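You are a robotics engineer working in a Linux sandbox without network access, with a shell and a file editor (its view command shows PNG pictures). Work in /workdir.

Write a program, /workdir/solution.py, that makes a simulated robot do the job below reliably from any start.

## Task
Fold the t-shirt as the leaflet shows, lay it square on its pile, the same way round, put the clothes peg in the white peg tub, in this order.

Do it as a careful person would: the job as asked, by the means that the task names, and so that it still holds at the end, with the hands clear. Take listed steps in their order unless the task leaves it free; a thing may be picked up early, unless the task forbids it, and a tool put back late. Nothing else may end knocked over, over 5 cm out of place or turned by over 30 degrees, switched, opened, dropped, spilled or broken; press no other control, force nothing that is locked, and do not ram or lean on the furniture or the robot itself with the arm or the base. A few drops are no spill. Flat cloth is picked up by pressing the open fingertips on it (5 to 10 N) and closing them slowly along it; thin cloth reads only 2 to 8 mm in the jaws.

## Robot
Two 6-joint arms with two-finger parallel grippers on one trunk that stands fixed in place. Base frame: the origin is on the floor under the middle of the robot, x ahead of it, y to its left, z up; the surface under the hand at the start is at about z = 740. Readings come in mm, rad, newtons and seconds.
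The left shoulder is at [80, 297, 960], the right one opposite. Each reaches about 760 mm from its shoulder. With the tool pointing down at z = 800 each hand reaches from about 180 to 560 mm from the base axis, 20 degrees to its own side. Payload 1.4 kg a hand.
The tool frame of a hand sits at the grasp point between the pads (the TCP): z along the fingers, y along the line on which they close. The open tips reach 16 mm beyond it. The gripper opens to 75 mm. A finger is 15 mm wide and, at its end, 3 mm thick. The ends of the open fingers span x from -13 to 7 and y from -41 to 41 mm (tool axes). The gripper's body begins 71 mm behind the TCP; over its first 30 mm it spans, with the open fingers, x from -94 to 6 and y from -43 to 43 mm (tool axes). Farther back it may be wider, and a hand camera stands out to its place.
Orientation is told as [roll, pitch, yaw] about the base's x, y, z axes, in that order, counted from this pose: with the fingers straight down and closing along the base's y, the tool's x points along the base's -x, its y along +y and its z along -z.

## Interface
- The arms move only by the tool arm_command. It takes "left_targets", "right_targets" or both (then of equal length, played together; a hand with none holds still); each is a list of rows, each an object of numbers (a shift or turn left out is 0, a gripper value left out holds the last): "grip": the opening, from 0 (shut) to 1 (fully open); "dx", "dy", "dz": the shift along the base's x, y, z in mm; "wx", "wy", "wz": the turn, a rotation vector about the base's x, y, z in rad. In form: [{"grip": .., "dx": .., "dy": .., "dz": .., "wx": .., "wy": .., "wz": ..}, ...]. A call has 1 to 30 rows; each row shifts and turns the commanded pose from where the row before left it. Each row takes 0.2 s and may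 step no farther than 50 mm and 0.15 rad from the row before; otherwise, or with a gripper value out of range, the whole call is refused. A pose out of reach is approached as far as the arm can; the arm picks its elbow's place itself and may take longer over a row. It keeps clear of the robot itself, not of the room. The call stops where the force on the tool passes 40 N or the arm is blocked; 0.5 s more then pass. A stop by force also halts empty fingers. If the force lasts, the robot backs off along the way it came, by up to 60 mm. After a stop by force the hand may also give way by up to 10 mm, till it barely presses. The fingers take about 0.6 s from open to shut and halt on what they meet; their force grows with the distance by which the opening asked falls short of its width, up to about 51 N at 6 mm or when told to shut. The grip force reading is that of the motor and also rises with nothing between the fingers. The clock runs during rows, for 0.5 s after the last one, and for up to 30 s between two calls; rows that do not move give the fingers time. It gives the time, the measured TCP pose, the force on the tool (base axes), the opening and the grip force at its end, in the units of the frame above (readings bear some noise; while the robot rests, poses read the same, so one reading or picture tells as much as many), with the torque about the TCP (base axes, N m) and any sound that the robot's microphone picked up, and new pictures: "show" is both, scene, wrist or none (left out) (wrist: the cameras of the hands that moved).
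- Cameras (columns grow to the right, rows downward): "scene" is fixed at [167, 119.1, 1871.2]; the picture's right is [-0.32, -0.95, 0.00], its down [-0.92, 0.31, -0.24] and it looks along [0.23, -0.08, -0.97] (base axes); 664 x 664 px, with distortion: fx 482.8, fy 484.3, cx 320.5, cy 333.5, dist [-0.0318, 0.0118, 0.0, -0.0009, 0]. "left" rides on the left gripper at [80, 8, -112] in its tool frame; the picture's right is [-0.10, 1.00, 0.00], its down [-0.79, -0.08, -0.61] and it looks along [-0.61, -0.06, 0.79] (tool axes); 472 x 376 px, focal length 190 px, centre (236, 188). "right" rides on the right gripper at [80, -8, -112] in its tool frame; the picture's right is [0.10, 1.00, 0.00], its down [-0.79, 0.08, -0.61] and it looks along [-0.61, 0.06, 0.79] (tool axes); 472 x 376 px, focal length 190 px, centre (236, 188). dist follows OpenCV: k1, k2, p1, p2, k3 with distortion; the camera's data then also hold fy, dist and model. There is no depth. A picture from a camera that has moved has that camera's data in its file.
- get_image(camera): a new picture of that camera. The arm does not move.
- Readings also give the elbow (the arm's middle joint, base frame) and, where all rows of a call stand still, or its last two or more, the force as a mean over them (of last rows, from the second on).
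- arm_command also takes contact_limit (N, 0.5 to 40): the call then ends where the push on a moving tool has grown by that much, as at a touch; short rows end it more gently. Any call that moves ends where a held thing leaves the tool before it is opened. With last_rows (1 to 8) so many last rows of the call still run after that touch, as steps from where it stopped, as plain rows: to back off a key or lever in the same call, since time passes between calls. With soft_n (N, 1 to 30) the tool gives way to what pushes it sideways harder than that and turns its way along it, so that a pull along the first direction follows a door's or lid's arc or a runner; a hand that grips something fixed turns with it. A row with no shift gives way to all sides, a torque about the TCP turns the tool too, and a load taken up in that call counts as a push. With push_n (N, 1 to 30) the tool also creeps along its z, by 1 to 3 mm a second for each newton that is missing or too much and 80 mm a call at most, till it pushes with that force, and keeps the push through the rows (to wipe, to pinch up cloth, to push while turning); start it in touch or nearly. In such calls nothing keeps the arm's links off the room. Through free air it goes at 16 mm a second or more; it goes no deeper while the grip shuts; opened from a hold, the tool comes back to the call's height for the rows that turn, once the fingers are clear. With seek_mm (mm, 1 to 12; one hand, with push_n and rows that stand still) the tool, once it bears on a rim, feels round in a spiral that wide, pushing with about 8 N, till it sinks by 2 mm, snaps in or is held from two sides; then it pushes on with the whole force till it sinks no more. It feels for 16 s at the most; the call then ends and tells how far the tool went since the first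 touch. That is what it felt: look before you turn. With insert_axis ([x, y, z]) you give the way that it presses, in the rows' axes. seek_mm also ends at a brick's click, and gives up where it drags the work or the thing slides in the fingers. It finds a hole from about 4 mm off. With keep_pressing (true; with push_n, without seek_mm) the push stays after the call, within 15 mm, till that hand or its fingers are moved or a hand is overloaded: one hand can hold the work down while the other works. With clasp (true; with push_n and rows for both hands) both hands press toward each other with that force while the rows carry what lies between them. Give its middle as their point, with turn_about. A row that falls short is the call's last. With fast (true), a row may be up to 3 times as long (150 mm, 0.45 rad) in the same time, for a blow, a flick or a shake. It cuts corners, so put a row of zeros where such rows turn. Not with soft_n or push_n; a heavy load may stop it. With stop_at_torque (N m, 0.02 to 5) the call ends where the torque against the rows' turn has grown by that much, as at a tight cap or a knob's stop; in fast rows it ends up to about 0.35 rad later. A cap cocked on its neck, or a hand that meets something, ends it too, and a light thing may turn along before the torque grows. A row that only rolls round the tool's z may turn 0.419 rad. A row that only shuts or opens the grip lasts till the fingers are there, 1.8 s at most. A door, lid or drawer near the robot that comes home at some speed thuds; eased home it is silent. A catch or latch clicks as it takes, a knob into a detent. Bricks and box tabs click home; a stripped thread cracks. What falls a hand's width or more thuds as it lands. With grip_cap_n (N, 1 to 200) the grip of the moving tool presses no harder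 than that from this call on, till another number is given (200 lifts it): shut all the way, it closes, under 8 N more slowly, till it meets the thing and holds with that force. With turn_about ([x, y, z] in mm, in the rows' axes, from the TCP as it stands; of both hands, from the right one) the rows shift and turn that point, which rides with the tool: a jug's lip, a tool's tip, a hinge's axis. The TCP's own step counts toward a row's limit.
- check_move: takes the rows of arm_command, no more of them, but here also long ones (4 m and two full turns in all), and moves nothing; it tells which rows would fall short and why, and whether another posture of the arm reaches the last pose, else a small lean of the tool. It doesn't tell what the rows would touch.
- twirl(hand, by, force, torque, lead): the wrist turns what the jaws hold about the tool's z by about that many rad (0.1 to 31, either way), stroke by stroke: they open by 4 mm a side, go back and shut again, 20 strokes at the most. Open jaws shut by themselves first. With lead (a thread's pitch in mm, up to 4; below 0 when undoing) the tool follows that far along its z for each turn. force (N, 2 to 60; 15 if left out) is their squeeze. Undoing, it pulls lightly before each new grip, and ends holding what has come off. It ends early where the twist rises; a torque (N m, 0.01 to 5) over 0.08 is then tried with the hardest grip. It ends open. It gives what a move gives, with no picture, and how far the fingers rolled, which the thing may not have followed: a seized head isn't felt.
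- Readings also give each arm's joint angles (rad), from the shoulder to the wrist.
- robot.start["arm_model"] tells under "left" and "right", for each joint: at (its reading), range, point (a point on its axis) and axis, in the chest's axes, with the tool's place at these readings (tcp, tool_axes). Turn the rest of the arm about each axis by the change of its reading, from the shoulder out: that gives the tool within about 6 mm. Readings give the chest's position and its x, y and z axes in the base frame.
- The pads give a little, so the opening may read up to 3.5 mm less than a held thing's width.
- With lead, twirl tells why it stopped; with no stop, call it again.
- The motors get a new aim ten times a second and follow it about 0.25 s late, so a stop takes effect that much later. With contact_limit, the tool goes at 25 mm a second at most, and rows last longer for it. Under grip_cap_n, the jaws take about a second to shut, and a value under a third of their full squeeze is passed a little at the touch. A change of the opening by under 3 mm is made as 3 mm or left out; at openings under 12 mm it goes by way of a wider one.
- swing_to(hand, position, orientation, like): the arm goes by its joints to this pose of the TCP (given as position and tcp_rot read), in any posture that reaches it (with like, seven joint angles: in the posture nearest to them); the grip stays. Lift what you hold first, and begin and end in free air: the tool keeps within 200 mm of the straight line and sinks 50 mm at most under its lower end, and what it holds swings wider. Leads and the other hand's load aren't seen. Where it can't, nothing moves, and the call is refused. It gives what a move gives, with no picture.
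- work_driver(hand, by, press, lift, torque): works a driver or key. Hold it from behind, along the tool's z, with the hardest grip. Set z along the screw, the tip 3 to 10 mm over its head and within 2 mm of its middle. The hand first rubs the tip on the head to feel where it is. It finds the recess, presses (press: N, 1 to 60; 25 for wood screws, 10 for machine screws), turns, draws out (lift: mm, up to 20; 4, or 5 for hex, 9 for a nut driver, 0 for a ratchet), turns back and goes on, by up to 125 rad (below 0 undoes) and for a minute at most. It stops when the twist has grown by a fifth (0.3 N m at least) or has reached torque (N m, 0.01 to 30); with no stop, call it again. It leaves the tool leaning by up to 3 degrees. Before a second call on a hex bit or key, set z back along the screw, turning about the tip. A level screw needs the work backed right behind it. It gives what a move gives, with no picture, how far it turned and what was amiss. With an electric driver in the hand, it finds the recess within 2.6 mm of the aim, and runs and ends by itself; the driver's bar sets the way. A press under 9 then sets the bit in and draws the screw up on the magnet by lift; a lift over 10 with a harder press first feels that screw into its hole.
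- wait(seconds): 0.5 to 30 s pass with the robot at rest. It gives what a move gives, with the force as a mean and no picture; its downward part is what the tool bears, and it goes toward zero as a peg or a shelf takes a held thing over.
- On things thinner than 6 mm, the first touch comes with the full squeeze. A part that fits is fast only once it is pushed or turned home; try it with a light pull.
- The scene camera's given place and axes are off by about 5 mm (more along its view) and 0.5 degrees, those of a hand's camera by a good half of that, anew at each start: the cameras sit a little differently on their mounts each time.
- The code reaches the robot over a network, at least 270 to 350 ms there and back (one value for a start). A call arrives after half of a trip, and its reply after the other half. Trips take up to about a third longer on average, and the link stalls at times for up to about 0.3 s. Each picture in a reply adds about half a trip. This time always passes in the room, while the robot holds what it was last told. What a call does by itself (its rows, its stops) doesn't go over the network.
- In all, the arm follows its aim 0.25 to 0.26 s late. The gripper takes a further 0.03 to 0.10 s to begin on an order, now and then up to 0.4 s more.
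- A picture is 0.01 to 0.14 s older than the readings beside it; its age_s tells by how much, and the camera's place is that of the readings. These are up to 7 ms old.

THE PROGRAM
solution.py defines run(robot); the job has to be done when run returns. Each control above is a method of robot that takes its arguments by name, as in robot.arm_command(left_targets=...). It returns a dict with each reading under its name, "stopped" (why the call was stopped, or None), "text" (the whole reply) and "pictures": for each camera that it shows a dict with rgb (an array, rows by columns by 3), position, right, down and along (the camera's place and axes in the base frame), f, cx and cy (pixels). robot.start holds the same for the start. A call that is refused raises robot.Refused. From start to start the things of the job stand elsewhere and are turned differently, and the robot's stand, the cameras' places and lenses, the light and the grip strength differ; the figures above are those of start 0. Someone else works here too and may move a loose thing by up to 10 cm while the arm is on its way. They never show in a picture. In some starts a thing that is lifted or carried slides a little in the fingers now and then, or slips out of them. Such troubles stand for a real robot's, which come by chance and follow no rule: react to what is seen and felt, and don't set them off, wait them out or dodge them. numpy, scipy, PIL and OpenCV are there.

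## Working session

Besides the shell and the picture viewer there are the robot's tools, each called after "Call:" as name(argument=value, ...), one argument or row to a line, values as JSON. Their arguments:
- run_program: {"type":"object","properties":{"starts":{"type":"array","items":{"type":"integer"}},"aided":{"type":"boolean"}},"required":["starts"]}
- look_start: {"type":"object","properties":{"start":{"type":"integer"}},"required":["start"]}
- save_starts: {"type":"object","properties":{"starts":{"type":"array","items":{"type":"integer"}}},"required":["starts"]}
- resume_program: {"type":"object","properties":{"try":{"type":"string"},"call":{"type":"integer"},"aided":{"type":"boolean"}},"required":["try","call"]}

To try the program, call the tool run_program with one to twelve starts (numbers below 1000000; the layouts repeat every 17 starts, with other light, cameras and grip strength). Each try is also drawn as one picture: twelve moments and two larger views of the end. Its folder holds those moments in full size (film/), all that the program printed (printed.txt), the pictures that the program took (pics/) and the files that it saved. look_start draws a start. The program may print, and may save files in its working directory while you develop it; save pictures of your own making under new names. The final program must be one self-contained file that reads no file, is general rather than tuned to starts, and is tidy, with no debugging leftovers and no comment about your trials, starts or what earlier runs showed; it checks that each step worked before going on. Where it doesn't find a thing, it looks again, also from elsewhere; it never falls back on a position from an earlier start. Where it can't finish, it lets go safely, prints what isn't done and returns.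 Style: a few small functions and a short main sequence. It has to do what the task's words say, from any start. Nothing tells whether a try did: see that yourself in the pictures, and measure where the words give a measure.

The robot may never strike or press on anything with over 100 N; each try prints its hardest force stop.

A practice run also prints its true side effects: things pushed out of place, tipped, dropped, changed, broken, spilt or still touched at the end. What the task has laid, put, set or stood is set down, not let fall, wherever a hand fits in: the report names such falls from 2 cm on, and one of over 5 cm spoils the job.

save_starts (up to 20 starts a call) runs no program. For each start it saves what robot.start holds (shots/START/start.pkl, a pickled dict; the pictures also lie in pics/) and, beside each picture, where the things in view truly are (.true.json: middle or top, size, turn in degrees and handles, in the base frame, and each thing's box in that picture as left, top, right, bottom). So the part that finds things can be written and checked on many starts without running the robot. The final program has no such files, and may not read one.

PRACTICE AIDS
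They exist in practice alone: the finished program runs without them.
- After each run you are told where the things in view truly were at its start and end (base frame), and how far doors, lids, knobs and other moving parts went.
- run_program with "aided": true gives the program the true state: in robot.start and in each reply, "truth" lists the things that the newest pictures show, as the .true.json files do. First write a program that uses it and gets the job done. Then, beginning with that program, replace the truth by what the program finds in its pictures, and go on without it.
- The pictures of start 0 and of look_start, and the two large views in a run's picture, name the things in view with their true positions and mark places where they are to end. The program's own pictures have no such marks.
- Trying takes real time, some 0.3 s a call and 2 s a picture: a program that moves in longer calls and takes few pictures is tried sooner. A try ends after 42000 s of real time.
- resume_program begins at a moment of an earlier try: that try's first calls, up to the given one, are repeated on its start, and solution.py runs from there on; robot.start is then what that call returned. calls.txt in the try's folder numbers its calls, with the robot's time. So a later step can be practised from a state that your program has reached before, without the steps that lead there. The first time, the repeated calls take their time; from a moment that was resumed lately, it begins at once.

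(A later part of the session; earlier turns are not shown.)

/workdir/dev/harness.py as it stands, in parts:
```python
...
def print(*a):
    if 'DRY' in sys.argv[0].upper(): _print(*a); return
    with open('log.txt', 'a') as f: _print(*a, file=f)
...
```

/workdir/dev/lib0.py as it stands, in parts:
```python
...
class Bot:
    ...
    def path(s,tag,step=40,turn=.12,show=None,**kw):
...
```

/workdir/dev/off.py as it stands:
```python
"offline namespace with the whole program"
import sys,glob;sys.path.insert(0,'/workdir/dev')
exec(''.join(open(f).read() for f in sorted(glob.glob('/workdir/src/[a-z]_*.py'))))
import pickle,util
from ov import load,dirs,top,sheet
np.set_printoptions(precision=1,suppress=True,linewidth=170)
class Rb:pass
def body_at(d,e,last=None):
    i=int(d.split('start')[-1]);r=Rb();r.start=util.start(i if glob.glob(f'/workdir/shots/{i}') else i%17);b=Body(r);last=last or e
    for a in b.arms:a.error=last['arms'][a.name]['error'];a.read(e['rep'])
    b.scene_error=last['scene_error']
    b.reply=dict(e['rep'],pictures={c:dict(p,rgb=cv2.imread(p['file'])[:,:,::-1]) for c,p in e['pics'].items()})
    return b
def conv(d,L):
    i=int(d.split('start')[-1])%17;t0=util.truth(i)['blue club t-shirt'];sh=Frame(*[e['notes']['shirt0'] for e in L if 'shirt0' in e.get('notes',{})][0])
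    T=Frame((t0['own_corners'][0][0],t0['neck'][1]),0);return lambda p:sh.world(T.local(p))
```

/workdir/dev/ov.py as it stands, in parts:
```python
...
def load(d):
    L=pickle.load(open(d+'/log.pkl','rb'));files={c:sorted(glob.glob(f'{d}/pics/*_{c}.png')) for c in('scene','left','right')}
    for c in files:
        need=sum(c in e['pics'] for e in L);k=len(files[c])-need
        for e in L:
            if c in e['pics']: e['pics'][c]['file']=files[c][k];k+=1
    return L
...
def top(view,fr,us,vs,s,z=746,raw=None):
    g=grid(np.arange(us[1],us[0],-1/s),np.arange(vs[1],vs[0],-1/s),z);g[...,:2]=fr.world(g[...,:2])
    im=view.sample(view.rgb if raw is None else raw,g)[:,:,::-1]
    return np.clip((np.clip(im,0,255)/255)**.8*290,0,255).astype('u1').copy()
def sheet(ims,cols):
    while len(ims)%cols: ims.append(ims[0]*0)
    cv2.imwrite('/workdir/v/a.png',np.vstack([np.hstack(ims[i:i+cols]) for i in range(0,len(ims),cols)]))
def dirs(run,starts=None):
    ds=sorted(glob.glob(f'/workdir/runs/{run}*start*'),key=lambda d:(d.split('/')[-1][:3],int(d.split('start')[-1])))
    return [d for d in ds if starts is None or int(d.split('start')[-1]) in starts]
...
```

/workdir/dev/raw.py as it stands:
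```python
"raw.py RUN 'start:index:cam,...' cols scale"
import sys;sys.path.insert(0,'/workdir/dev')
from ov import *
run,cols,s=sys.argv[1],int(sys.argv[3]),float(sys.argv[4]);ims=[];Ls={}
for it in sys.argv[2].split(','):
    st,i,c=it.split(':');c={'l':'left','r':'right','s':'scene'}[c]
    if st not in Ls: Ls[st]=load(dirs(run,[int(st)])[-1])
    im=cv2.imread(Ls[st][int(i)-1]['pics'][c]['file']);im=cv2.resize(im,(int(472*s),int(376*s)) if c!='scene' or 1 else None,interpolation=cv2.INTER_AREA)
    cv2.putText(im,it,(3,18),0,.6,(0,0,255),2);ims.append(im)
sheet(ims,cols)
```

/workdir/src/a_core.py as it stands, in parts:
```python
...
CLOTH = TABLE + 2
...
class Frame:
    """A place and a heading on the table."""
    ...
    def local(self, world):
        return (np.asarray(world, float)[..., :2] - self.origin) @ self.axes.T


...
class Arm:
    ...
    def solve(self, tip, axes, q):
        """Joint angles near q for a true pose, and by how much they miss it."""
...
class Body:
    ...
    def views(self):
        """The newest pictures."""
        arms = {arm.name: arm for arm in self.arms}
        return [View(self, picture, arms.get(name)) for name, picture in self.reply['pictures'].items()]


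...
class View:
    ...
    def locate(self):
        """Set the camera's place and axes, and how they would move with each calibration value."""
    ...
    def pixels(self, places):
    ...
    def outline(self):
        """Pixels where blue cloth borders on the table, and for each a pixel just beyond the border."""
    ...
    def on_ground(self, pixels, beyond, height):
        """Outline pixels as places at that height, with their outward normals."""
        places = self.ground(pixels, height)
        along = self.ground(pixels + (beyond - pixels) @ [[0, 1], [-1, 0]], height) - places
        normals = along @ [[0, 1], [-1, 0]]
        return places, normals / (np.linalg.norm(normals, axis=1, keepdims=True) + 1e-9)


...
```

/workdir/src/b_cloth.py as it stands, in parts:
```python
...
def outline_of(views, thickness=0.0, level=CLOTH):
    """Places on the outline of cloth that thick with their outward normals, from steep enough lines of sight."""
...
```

View /workdir/v/a.png

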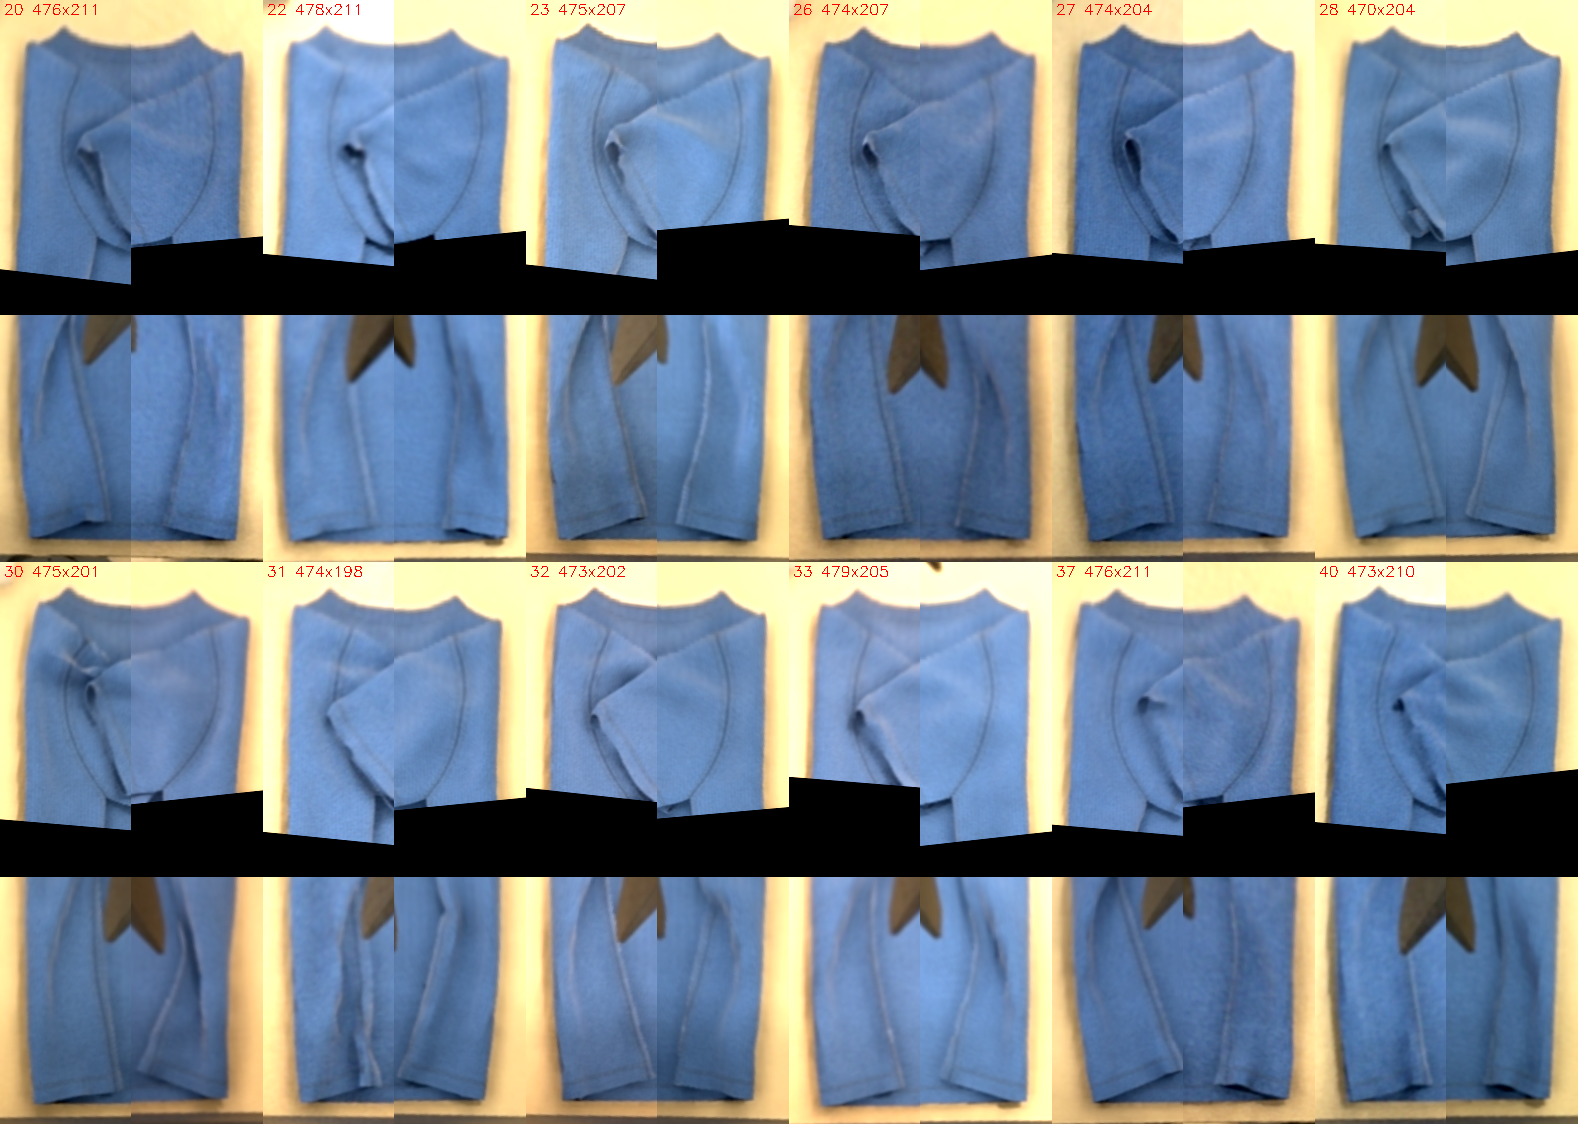

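```bash
cd /workdir && grep -n "strip\|make_room" runs/018_start31/log.txt | cut -c1-150; python - <<'E'
import sys;sys.path.insert(0,'/workdir/dev')
from off import *
d=dirs('018',[31])[0];L=load(d)
I=[i for i,e in enumerate(L) if 'strip' in e.get('notes',{})];i=I[1];o,h,size=L[i]['notes']['strip'];fr=Frame(o,h)
ims=[]
for k in i-1,i:
  for v in body_at(d,L[k]).views():
    im=top(v,fr,(-320,300),(-170,170),1.1,z=750)
    p,n=outline_of([v],16);q=fr.local(p)
    for a in q: cv2.circle(im,(int((170-a[1])*1.1),int((300-a[0])*1.1)),1,(0,0,255),-1)
    ims.append(im)
sheet(ims,4)
E
```

```text
50:   strip [391.8  77.1] 0.6 [473.5 198. ]
59: 42 make_room t=130.8 T=10545 l tip [561.8  90.1 795.6] miss [ 0.8 -0.6 -4.4] F [0.5, 1.1, -3.4] w 18.7 0.0 
60: 42 make_room t=130.8 T=10545 r tip [568.3 -59.3 801.1] miss [5.8 6.  1.1] F [-1.2, -0.3, -2.5] w 18.7 0.1 
65:   strip [506.8  23.5] 1.3 [503.2 205.9]
```

View /workdir/v/a.png

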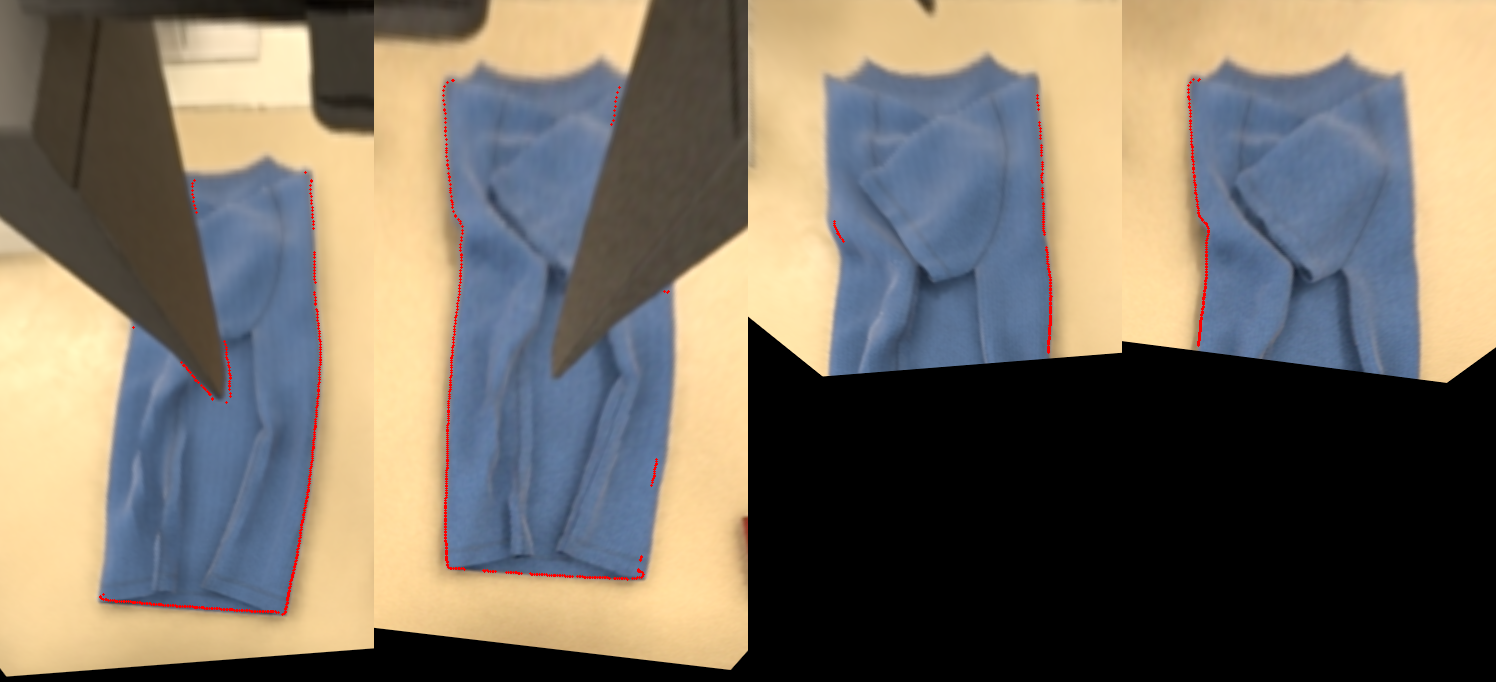

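```bash
cd /workdir && sed -n 59,66p runs/018_start31/log.txt | cut -c1-150; python - <<'E'
import sys;sys.path.insert(0,'/workdir/dev')
from off import *
np.set_printoptions(precision=3)
d=dirs('018',[31])[0];L=load(d)
for k in 41,42,43:
    e=L[k];print(k+1,e['rep']['left_joint angles'],e['arms']['left']['aim'],e['pics'].get('left',{}).get('age_s'),e['pics'].get('left',{}).get('position'),e['rep']['left_position'],e['rep']['left_tcp_rot'],e['rep']['left_elbow'])
print(L[42]['rep']['text'][:900])
print(np.degrees(L[42]['arms']['left']['error'][:6]),L[42]['arms']['left']['error'][6:])
E
```

```text
 42 make_room t=130.8 T=10545 l tip [561.8  90.1 795.6] miss [ 0.8 -0.6 -4.4] F [0.5, 1.1, -3.4] w 18.7 0.0 
 42 make_room t=130.8 T=10545 r tip [568.3 -59.3 801.1] miss [5.8 6.  1.1] F [-1.2, -0.3, -2.5] w 18.7 0.1 
 43 travel    t=133.9 T=10553 l tip [369.  146.5 948.9] miss [-1.4  0.6 -1.1] F [6.0, -2.7, 2.3] w 74.8 0.1 
 43 travel    t=133.9 T=10553 r tip [ 375.1 -123.2  950.1] miss [2.  1.  0.1] F [7.8, 3.6, 2.4] w 74.8 0.0 
 44 travel    t=137.1 T=10560 l tip [518.1 146.9 954.4] miss [-0.6 -0.4  4.4] F [-12.5, 3.4, -5.0] w 74.8 0.1 
 44 travel    t=137.1 T=10560 r tip [ 520.5 -123.1  952. ] miss [-0.8 -0.4  2. ] F [0.0, 0.6, 3.2] w 74.8 0.0 
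   strip [506.8  23.5] 1.3 [503.2 205.9]
 45 travel    t=141.2 T=10570 l tip [303.3 122.5 890.9] miss [0.3 3.5 0.9] F [5.9, -1.9, 2.0] w 74.8 0.1 
42 [0.393, 1.101, 0.0, 0.803, 0.848, 1.485, -0.22] [ 0.391  1.095  0.797  0.862  1.48  -0.222] None None [573.7, 81.9, 817.0] [0.007, -0.398, -0.632] [296.0, 202.1, 1079.1]
43 [0.407, 0.534, 0.0, 1.206, 1.429, 1.529, 0.391] [0.407 0.534 1.206 1.429 1.529 0.391] 0.036 [ 305.   148.6 1081.3] [380.2, 136.5, 967.0] [-0.028, 0.04, -0.015] [202.1, 239.1, 1187.0]
44 [0.34, 0.686, 0.0, 0.93, 1.077, 1.686, 0.293] [0.34  0.686 0.93  1.077 1.686 0.293] 0.046 [ 413.5  151.3 1041.9] [534.4, 138.4, 977.9] [-0.03, -0.461, -0.014] [235.9, 236.9, 1163.9]
t: 133.9
left_position: [380.2, 136.5, 967.0]
left_tcp_rot: [-0.028, 0.04, -0.015]
left_contact_force: [6.0, -2.7, 2.3]
left_mean force: [7.63, -2.28, 2.4]
left_ft_torque: [-0.03, -0.02, -0.05]
left_gripper_width: 74.8
left_gripper_force: 0.1
left_joint angles: [0.407, 0.534, 0.0, 1.206, 1.429, 1.529, 0.391]
left_elbow: [202.1, 239.1, 1187.0]
right_position: [384.7, -114.5, 966.7]
right_tcp_rot: [0.072, 0.061, 0.035]
right_contact_force: [7.8, 3.6, 2.4]
right_mean force: [8.03, 3.7, 1.39]
right_ft_torque: [-0.04, -0.14, 0.1]
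right_gripper_width: 74.8
right_gripper_force: 0.0
right_joint angles: [0.433, 0.6, 0.0, 1.108, 1.461, 1.482, 0.4]
right_elbow: [213.1, -229.2, 1177.9]
left joints allow a turn about the tool's z of: [2.618, -1.571]
right joints allow a turn about the tool's z of: [1.571, -2.618]
chest position: [0.2, 0.1, 959.9]
chest axes: [[1.0, 0.0, 0.0], [0.0, 1.0, 0.0], [0.0, 0
[ 0.485 -0.95   0.984  2.576  1.067  1.316] [ -0.988  -2.018 -13.519   2.045   7.093  -7.855   0.     -0.011  -0.002]
```

```bash
cd /workdir && cat > dev/bl.py <<'E'
import sys;sys.path.insert(0,'/workdir/dev')
from off import *
for R in sys.argv[1:]:
 for d in dirs(R,None):
  L=load(d);cv=conv(d,L);out=[]
  for i in [i for i,e in enumerate(L) if 'strip' in e.get('notes',{})]:
    o,h,size=L[i]['notes']['strip'];fr=Frame(o,h);e=L[i-1]
    t=[t for t in e['rep'].get('truth',[]) if 'club' in t['name']]
    tu=np.mean([fr.local(cv(p))[0] for p in t[0]['own_corners'][:2]]) if t and 'own_corners' in t[0] else -size[0]/2
    for v in body_at(d,e).views():
        p,n=outline_of([v],16);q=fr.local(p);n=n@fr.axes.T;k=(n[:,0]<-.8)&(abs(q[:,0]-tu)<60)&(abs(q[:,1])<80)
        tilt=np.degrees(np.arcsin(e['arms'][v.arm.name]['axes'][0,2]))
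        out.append('%s t%3.0f %4.0f'%(v.arm.name[0],tilt,np.median(q[k,0])-tu if k.sum()>5 else np.nan))
  print(d.split('/')[-1],' | '.join(out))
E
python dev/bl.py 014 016 018
```

```text
014_start0 r t-11  -15 | l t-11  -17 | r t -3  -18 | l t-13  -15
014_start1 r t-13  -14 | l t -8  -17 | r t-12  -12 | l t  4  -17
014_start2 r t-11  -23 | l t-13  -23 | r t-13  -21 | l t -0  -25
014_start3 r t -3  -16 | l t -8  -17 | r t -3  -17 | l t -4  -19
014_start4 r t -7  -16 | l t-13  -16 | r t -4  -16 | l t -4  -18
014_start5 r t -8  -20 | l t-12  -19 | r t -2    2 | l t -8  -20
014_start6 r t-11  -18 | l t-13  -18 | r t -4  -19 | l t -8  -18
014_start7 r t-12  -16 | l t-12  -15 | r t -8  -16 | l t  4  -17
014_start8 r t-12  -15 | l t -8  -18 | r t-12  -14 | l t  2  -15
014_start9 r t -7  -14 | l t-12  -12 | r t -5  -13 | l t -4  -14
014_start10 r t-12  -12 | l t-11  -12 | r t -4  -14 | l t -5  -14
014_start12 r t-11  -18 | l t -8  -19 | r t-11  -16 | l t  4  -20
016_start0 r t-11  -14 | l t-12  -15 | r t -4  -16 | l t -8  -14
016_start1 r t-13  -29 | l t -9  -19 | r t-12  -14 | l t  8  -19
016_start2 r t-13  -16 | l t-13  -17 | r t -8  -15 | l t  1  -19
016_start3 r t -3  -17 | l t -8  -19 | r t  1  -19 | l t -2  -17
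016_start4 r t -7  -22 | l t-12  -21 | r t -0  -24 | l t -4  -24
016_start5 r t -8  -15 | l t-12  -14 | r t -1  -17 | l t -4  -14
016_start6 r t-12  -15 | l t-12  -16 | r t  0  -17 | l t -4  -15
016_start7 r t-11  -18 | l t-13  -17 | r t -4  -20 | l t  4  -19
016_start8 r t-11  -19 | l t -9  -21 | r t -8  -18 | l t  3  -21
016_start9 r t -7  -18 | l t-12  -15 | r t -1  -16 | l t  1  -17
016_start12 r t-12  -19 | l t -9  -20 | r t -8  -19 | l t  8  -20
016_start14 r t-12  -13 | l t-12  -14 | r t -7  -15 | l t -8  -16
018_start20 r t -3  -16 | l t -8  -15 | r t  0  -18 | l t -1   -6
018_start22 r t -8  -14 | l t-12  -14 | r t -0   24 | l t -4  -15
018_start23 r t -7  -19 | l t-12  -17 | r t  0  -20 | l t -4  -17
018_start26 r t-11  -16 | l t-13  -14 | r t -4  -17 | l t -0  -16
018_start27 r t-11  -16 | l t-11  -18 | r t -4  -18 | l t  1  -18
018_start28 r t-12  -19 | l t-12  -17 | r t -4  -21 | l t -4  -19
018_start30 r t-12  -18 | l t-11  -19 | r t -4  -21 | l t -4  -21
018_start31 r t-11  -18 | l t-12  -19 | r t -7  -51 | l t -4  -23
018_start32 r t-11  -18 | l t-13  -18 | r t -4  -20 | l t -4  -19
018_start33 r t-10  -19 | l t -8  -21 | r t -7  -18 | l t  5  -21
018_start37 r t -4  -23 | l t -9  -23 | r t -3  -25 | l t -1  -24
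018_start40 r t-12  -14 | l t-13  -15 | r t -4  -17 | l t -4  -16
```

```bash
cd /workdir && python dev/raw.py 018 31:43:l,31:43:r,31:44:l,30:43:l 2 1.4
```

```text
(no output)
```

```bash
cd /workdir && python - <<'E'
import sys;sys.path.insert(0,'/workdir/dev')
from off import *
np.set_printoptions(precision=3)
ims=[]
for R,s,n in ('014',5,1),('016',1,0),('018',20,1),('018',22,1),('018',31,1):
  d=dirs(R,[s])[0];L=load(d)
  I=[i for i,e in enumerate(L) if 'strip' in e.get('notes',{})];i=I[n];o,h,size=L[i]['notes']['strip'];fr=Frame(o,h);e=L[i-1]
  for v in body_at(d,e).views():
    im=top(v,fr,(-300,300),(-150,150),1.0,z=750)
    p,_=outline_of([v],16);q=fr.local(p)
    for a in q: cv2.circle(im,(int((150-a[1])),int((300-a[0]))),1,(0,0,255),-1)
    cv2.rectangle(im,(int(150-size[1]/2),int(300-size[0]/2)),(int(150+size[1]/2),int(300+size[0]/2)),(0,255,0),1)
    nm=v.arm.name;cv2.putText(im,f'{R} {s} {nm}',(3,14),0,.5,(0,0,255),1);ims.append(im)
    print(R,s,nm,e['arms'][nm]['q'],'prev',L[i-2]['arms'][nm]['q'],'age',e['pics'][nm]['age_s'],e['rep'][nm+'_ft_torque'])
sheet(ims,5)
E
```

```text
014 5 right [0.461 0.478 1.365 1.412 1.616 0.515] prev [ 0.442  1.145  0.775  0.955  1.534 -0.113] age 0.023 [0.07, 0.02, 0.07]
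014 5 left [0.424 0.44  1.347 1.445 1.489 0.463] prev [ 0.421  0.918  1.161  0.693  1.478 -0.147] age 0.046 [0.01, -0.12, -0.05]
016 1 right [0.389 0.023 1.866 1.375 1.463 0.412] prev [0.555 1.096 0.604 1.044 1.553 0.061] age 0.046 [-0.05, -0.07, 0.07]
016 1 left [0.677 0.374 1.461 1.47  1.475 0.661] prev [-0.654  0.115  1.541  1.47   1.564 -0.229] age 0.028 [-0.02, -0.07, -0.08]
018 20 right [0.442 0.49  1.237 1.428 1.545 0.482] prev [ 0.419  1.066  0.897  0.787  1.447 -0.133] age 0.042 [0.08, -0.04, 0.09]
018 20 left [0.377 0.452 1.363 1.391 1.543 0.401] prev [ 0.363  1.147  0.717  0.969  1.466 -0.208] age 0.043 [-0.12, -0.03, -0.09]
018 22 right [0.412 0.538 1.223 1.454 1.607 0.463] prev [ 0.4    1.176  0.719  0.929  1.511 -0.152] age 0.048 [0.13, -0.04, 0.07]
018 22 left [0.407 0.525 1.222 1.417 1.52  0.454] prev [ 0.398  1.11   0.798  0.855  1.466 -0.155] age 0.039 [-0.1, -0.02, -0.05]
018 31 right [0.433 0.6   1.108 1.461 1.482 0.4  ] prev [ 0.428  1.15   0.684  0.855  1.464 -0.204] age 0.034 [-0.04, -0.14, 0.1]
018 31 left [0.407 0.534 1.206 1.429 1.529 0.391] prev [ 0.393  1.101  0.803  0.848  1.485 -0.22 ] age 0.036 [-0.03, -0.02, -0.05]
```

View /workdir/v/a.png

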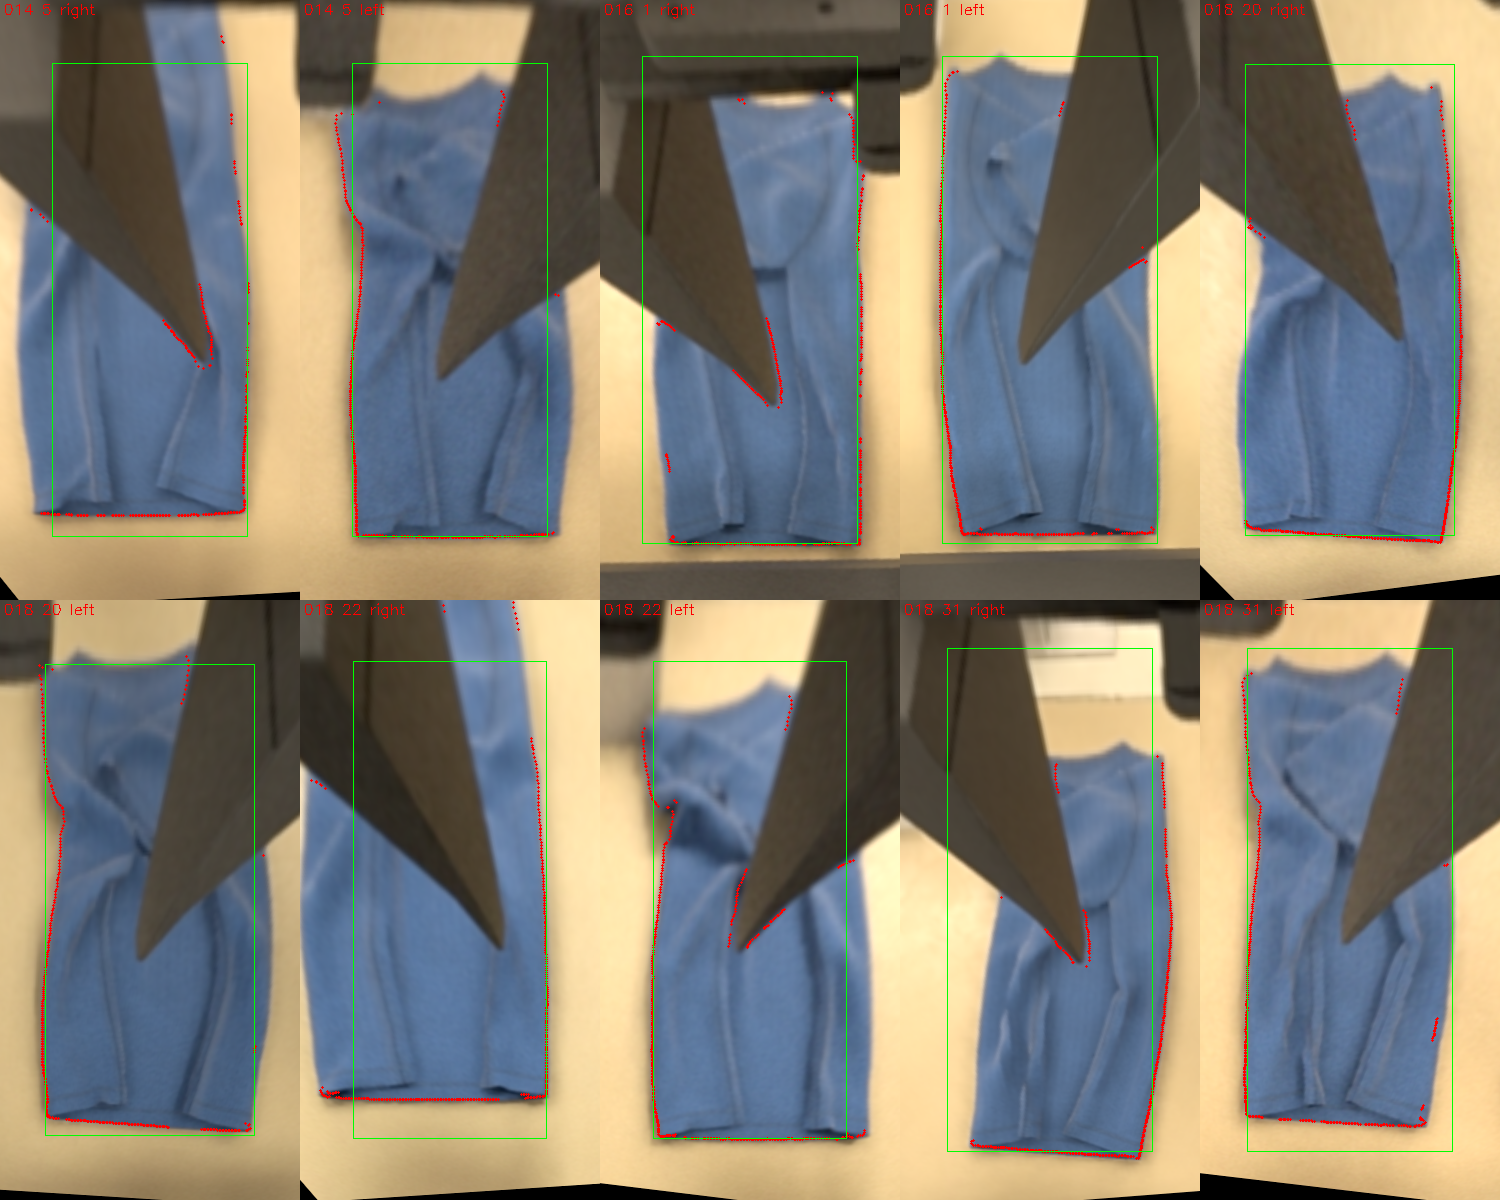

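```bash
cd /workdir && python - <<'E'
import sys;sys.path.insert(0,'/workdir/dev')
from off import *
np.set_printoptions(precision=3)
ims=[]
for R,s,n in ('018',22,1),('018',23,1),('018',31,1),('018',33,1),('014',5,1),('018',28,1):
  d=dirs(R,[s])[0];L=load(d)
  I=[i for i,e in enumerate(L) if 'strip' in e.get('notes',{})];i=I[n];e=L[i-1];p=e['pics']['right']
  im=cv2.imread(p['file']);v=[v for v in body_at(d,e).views() if v.arm.name=='right'][0]
  hz=v.pixels(v.place+1e5*np.array([[1,y,0] for y in np.linspace(-1,1,30)]))
  cv2.polylines(im,[hz.astype('i4')],0,(0,0,255),1)
  cv2.putText(im,f'{R} {s}',(3,18),0,.6,(0,0,255),2);ims.append(im)
  print(R,s,p['file'][-20:],e['rep']['right_position'],e['rep']['right_tcp_rot'],p['position'],p['along'],np.degrees(e['arms']['right']['error'][:6]).round(1))
sheet(ims,3)
E
```

```text
018 22 2/pics/065_right.png [375.5, -147.4, 961.8] [-0.067, 0.049, -0.05] [ 300.7 -144.5 1077. ] [ 0.568 -0.021 -0.823] [-0.1 -0.2 -0.8 -3.1 -2.2 -2.8]
018 23 3/pics/061_right.png [378.2, -130.2, 972.1] [0.019, 0.023, 0.042] [ 301.3 -143.  1084.8] [ 0.587  0.099 -0.804] [ 0.4 -1.8  2.8 -1.6  1.9  2.9]
018 31 1/pics/062_right.png [384.7, -114.5, 966.7] [0.072, 0.061, 0.035] [ 311.9 -132.9 1082.1] [ 0.556  0.136 -0.82 ] [ 0.4 -0.4  1.2  4.1  1.7  2.2]
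018 33 3/pics/061_right.png [365.0, -219.7, 970.6] [-0.004, 0.124, -0.045] [ 299.5 -224.2 1091.1] [ 0.51   0.034 -0.86 ] [-0.6 -1.2  1.9 -0.3  0.3 -3.4]
014 5 5/pics/060_right.png [347.6, -141.1, 950.9] [-0.095, 0.077, -0.054] [ 277.1 -133.8 1068. ] [ 0.546 -0.045 -0.837] [-0.  -0.1 -1.3 -2.7 -2.3 -2.9]
018 28 8/pics/063_right.png [370.0, -169.6, 968.4] [0.007, 0.047, 0.052] [ 296.5 -181.7 1083.3] [ 0.567  0.093 -0.818] [ 0.  -1.2  1.5  0.9  0.2  3. ]
```

View /workdir/v/a.png

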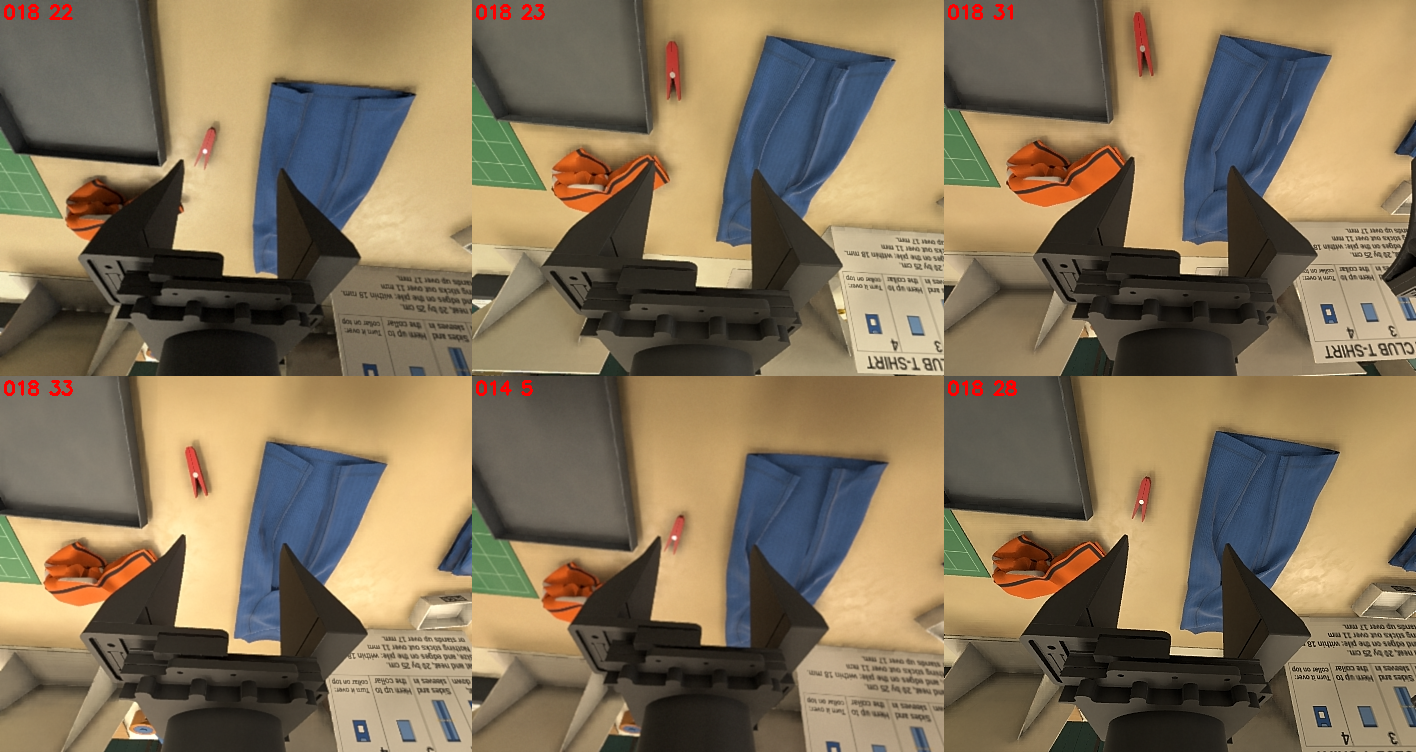

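```bash
cd /workdir && cat > dev/bl2.py <<'E'
import sys;sys.path.insert(0,'/workdir/dev')
from off import *
rows=[]
def fit(v,pix,bey,ref,refn,th):
    e0=v.arm.error.copy();dl=np.zeros(3)
    for reach in 45,35,25,18,12,8,5,4,3:
        v.arm.error=e0.copy();v.arm.error[3:6]+=dl;v.locate()
        pl,fa=v.on_ground(pix,bey,CLOTH+th/4);sight=np.c_[pl,np.full(len(pl),CLOTH+th/4)]-v.place
        keep=np.linalg.norm(sight[:,:2],axis=1)/-sight[:,2]<1.7
        far,ne=cKDTree(np.c_[ref,3*reach*refn]).query(np.c_[pl,3*reach*fa]);n=refn[ne]
        pull=np.c_[n,-(n*sight[:,:2]).sum(1)/sight[:,2]];J=(np.c_[pull,np.cross(sight,pull)]@v.moves)[:,3:6]
        w=keep*(1+(far/reach)**2)**-2/(9+reach**2)/10;r=((pl-ref[ne])*n).sum(1);H=J.T@(J*w[:,None])+np.eye(3)/.1**2
        dl+=np.linalg.solve(H,-J.T@(w*r)-dl/.1**2)
    v.arm.error=e0;v.locate();return np.degrees(dl),np.degrees(np.sqrt(np.diag(np.linalg.inv(H))))
for R in sys.argv[1:]:
 for d in dirs(R,None):
  L=load(d)
  for i,e in enumerate(L):
    kind=[k for k in('strip','pack') if k in e.get('notes',{})]
    if not kind: continue
    V=[(k,v) for k in(i-1,i) for v in body_at(d,L[k]).views()]
    if len(V)!=4: continue
    O=[v.outline() for _,v in V];G=[v.on_ground(*o,CLOTH+4) if len(o[0]) else None for (_,v),o in zip(V,O)]
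    for j,(k,v) in enumerate(V):
        if len(O[j][0])<50: continue
        oth=[outline_of([V[m][1]],16) for m in range(4) if m!=j]
        if kind[0]=='strip':
            o,h,size=e['notes']['strip']
        ref=np.vstack([o[0] for o in oth]);refn=np.vstack([o[1] for o in oth])
        pl,fa=G[j];s=(pl-v.place[:2])/(v.place[2]-CLOTH);kp=16*np.maximum((s*fa).sum(1),0)<6
        if kp.sum()<40: continue
        dl,sd=fit(v,O[j][0][kp],O[j][1][kp],ref,refn,16);a=L[k]['arms'][v.arm.name]
        rows.append(dict(R=R,s=int(d.split('start')[-1]),k=k+1,kind=kind[0],first=k<i,arm=v.arm.name,dl=dl,sd=sd,e=np.degrees(a['error'][:6]),q=a['q'],order=a['order'],prev=L[k-1]['arms'][v.arm.name]['q'],
                         tilt=np.degrees(np.arcsin(a['axes'][0,2])),T=L[k]['rep'][v.arm.name+'_ft_torque'],who=L[k-1]['who'],age=L[k]['pics'][v.arm.name]['age_s']))
pickle.dump(rows,open('/tmp/bl2.pkl','wb'))
E
time python dev/bl2.py 014 016 018; python - <<'E'
import pickle,numpy as np
np.set_printoptions(precision=1,suppress=True,linewidth=200)
R=pickle.load(open('/tmp/bl2.pkl','rb'));print(len(R),np.percentile(np.abs([r['dl'] for r in R]),[50,80,90,95,99],axis=0))
for r in R:
    if (np.abs(r['dl'])/np.maximum(r['sd'],.6)).max()>3.6: print(r['R'],r['s'],r['k'],r['kind'],r['first'],r['arm'][0],r['who'],'d',r['dl'],'sd',r['sd'],'e',r['e'][3:],'tilt %.0f'%r['tilt'],'ord-q',np.degrees(r['order']-r['q'])[3:],r['age'])
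E
```

```text
548 [[0.3 0.3 0.3]
 [0.8 0.6 0.6]
 [1.  0.8 0.8]
 [1.3 0.9 1. ]
 [3.  1.2 1.3]]
014 5 42 strip True r make_room d [3.3 0.3 0.3] sd [0.3 1.3 1.4] e [-2.7 -2.3 -2.9] tilt -2 ord-q [0.7 0.7 1.1] 0.023
014 5 42 strip True l make_room d [-2.2  0.9  2.1] sd [0.2 0.8 1.1] e [ 1.8  1.4 -1.8] tilt -8 ord-q [ 1.2 -0.7  0.7] 0.046
016 1 38 strip True l let_go d [ 0.1 -2.3  0.5] sd [0.5 0.5 1. ] e [-1.6  0.   0.7] tilt -9 ord-q [ 0.4 -0.4  1. ] 0.028
018 22 45 strip True r make_room d [ 5.6  0.7 -0.1] sd [0.3 0.9 1.3] e [-3.1 -2.2 -2.8] tilt -0 ord-q [1.2 0.9 1.2] 0.048
018 22 45 strip True l make_room d [-4.5  2.   1.5] sd [0.3 0.7 1.7] e [ 2.6  1.5 -2.1] tilt -4 ord-q [0.7 0.6 0.5] 0.039
018 31 43 strip True r make_room d [-4.8 -1.2  0.3] sd [0.3 0.3 0.7] e [4.1 1.7 2.2] tilt -7 ord-q [ 0.4 -0.9  0.9] 0.034
018 31 43 strip True l make_room d [ 3.1 -0.3 -1.9] sd [0.2 0.9 1.2] e [2.6 1.1 1.3] tilt -4 ord-q [1.  0.6 0.7] 0.036
real	0m25.722s
user	0m25.439s
sys	0m0.272s
```

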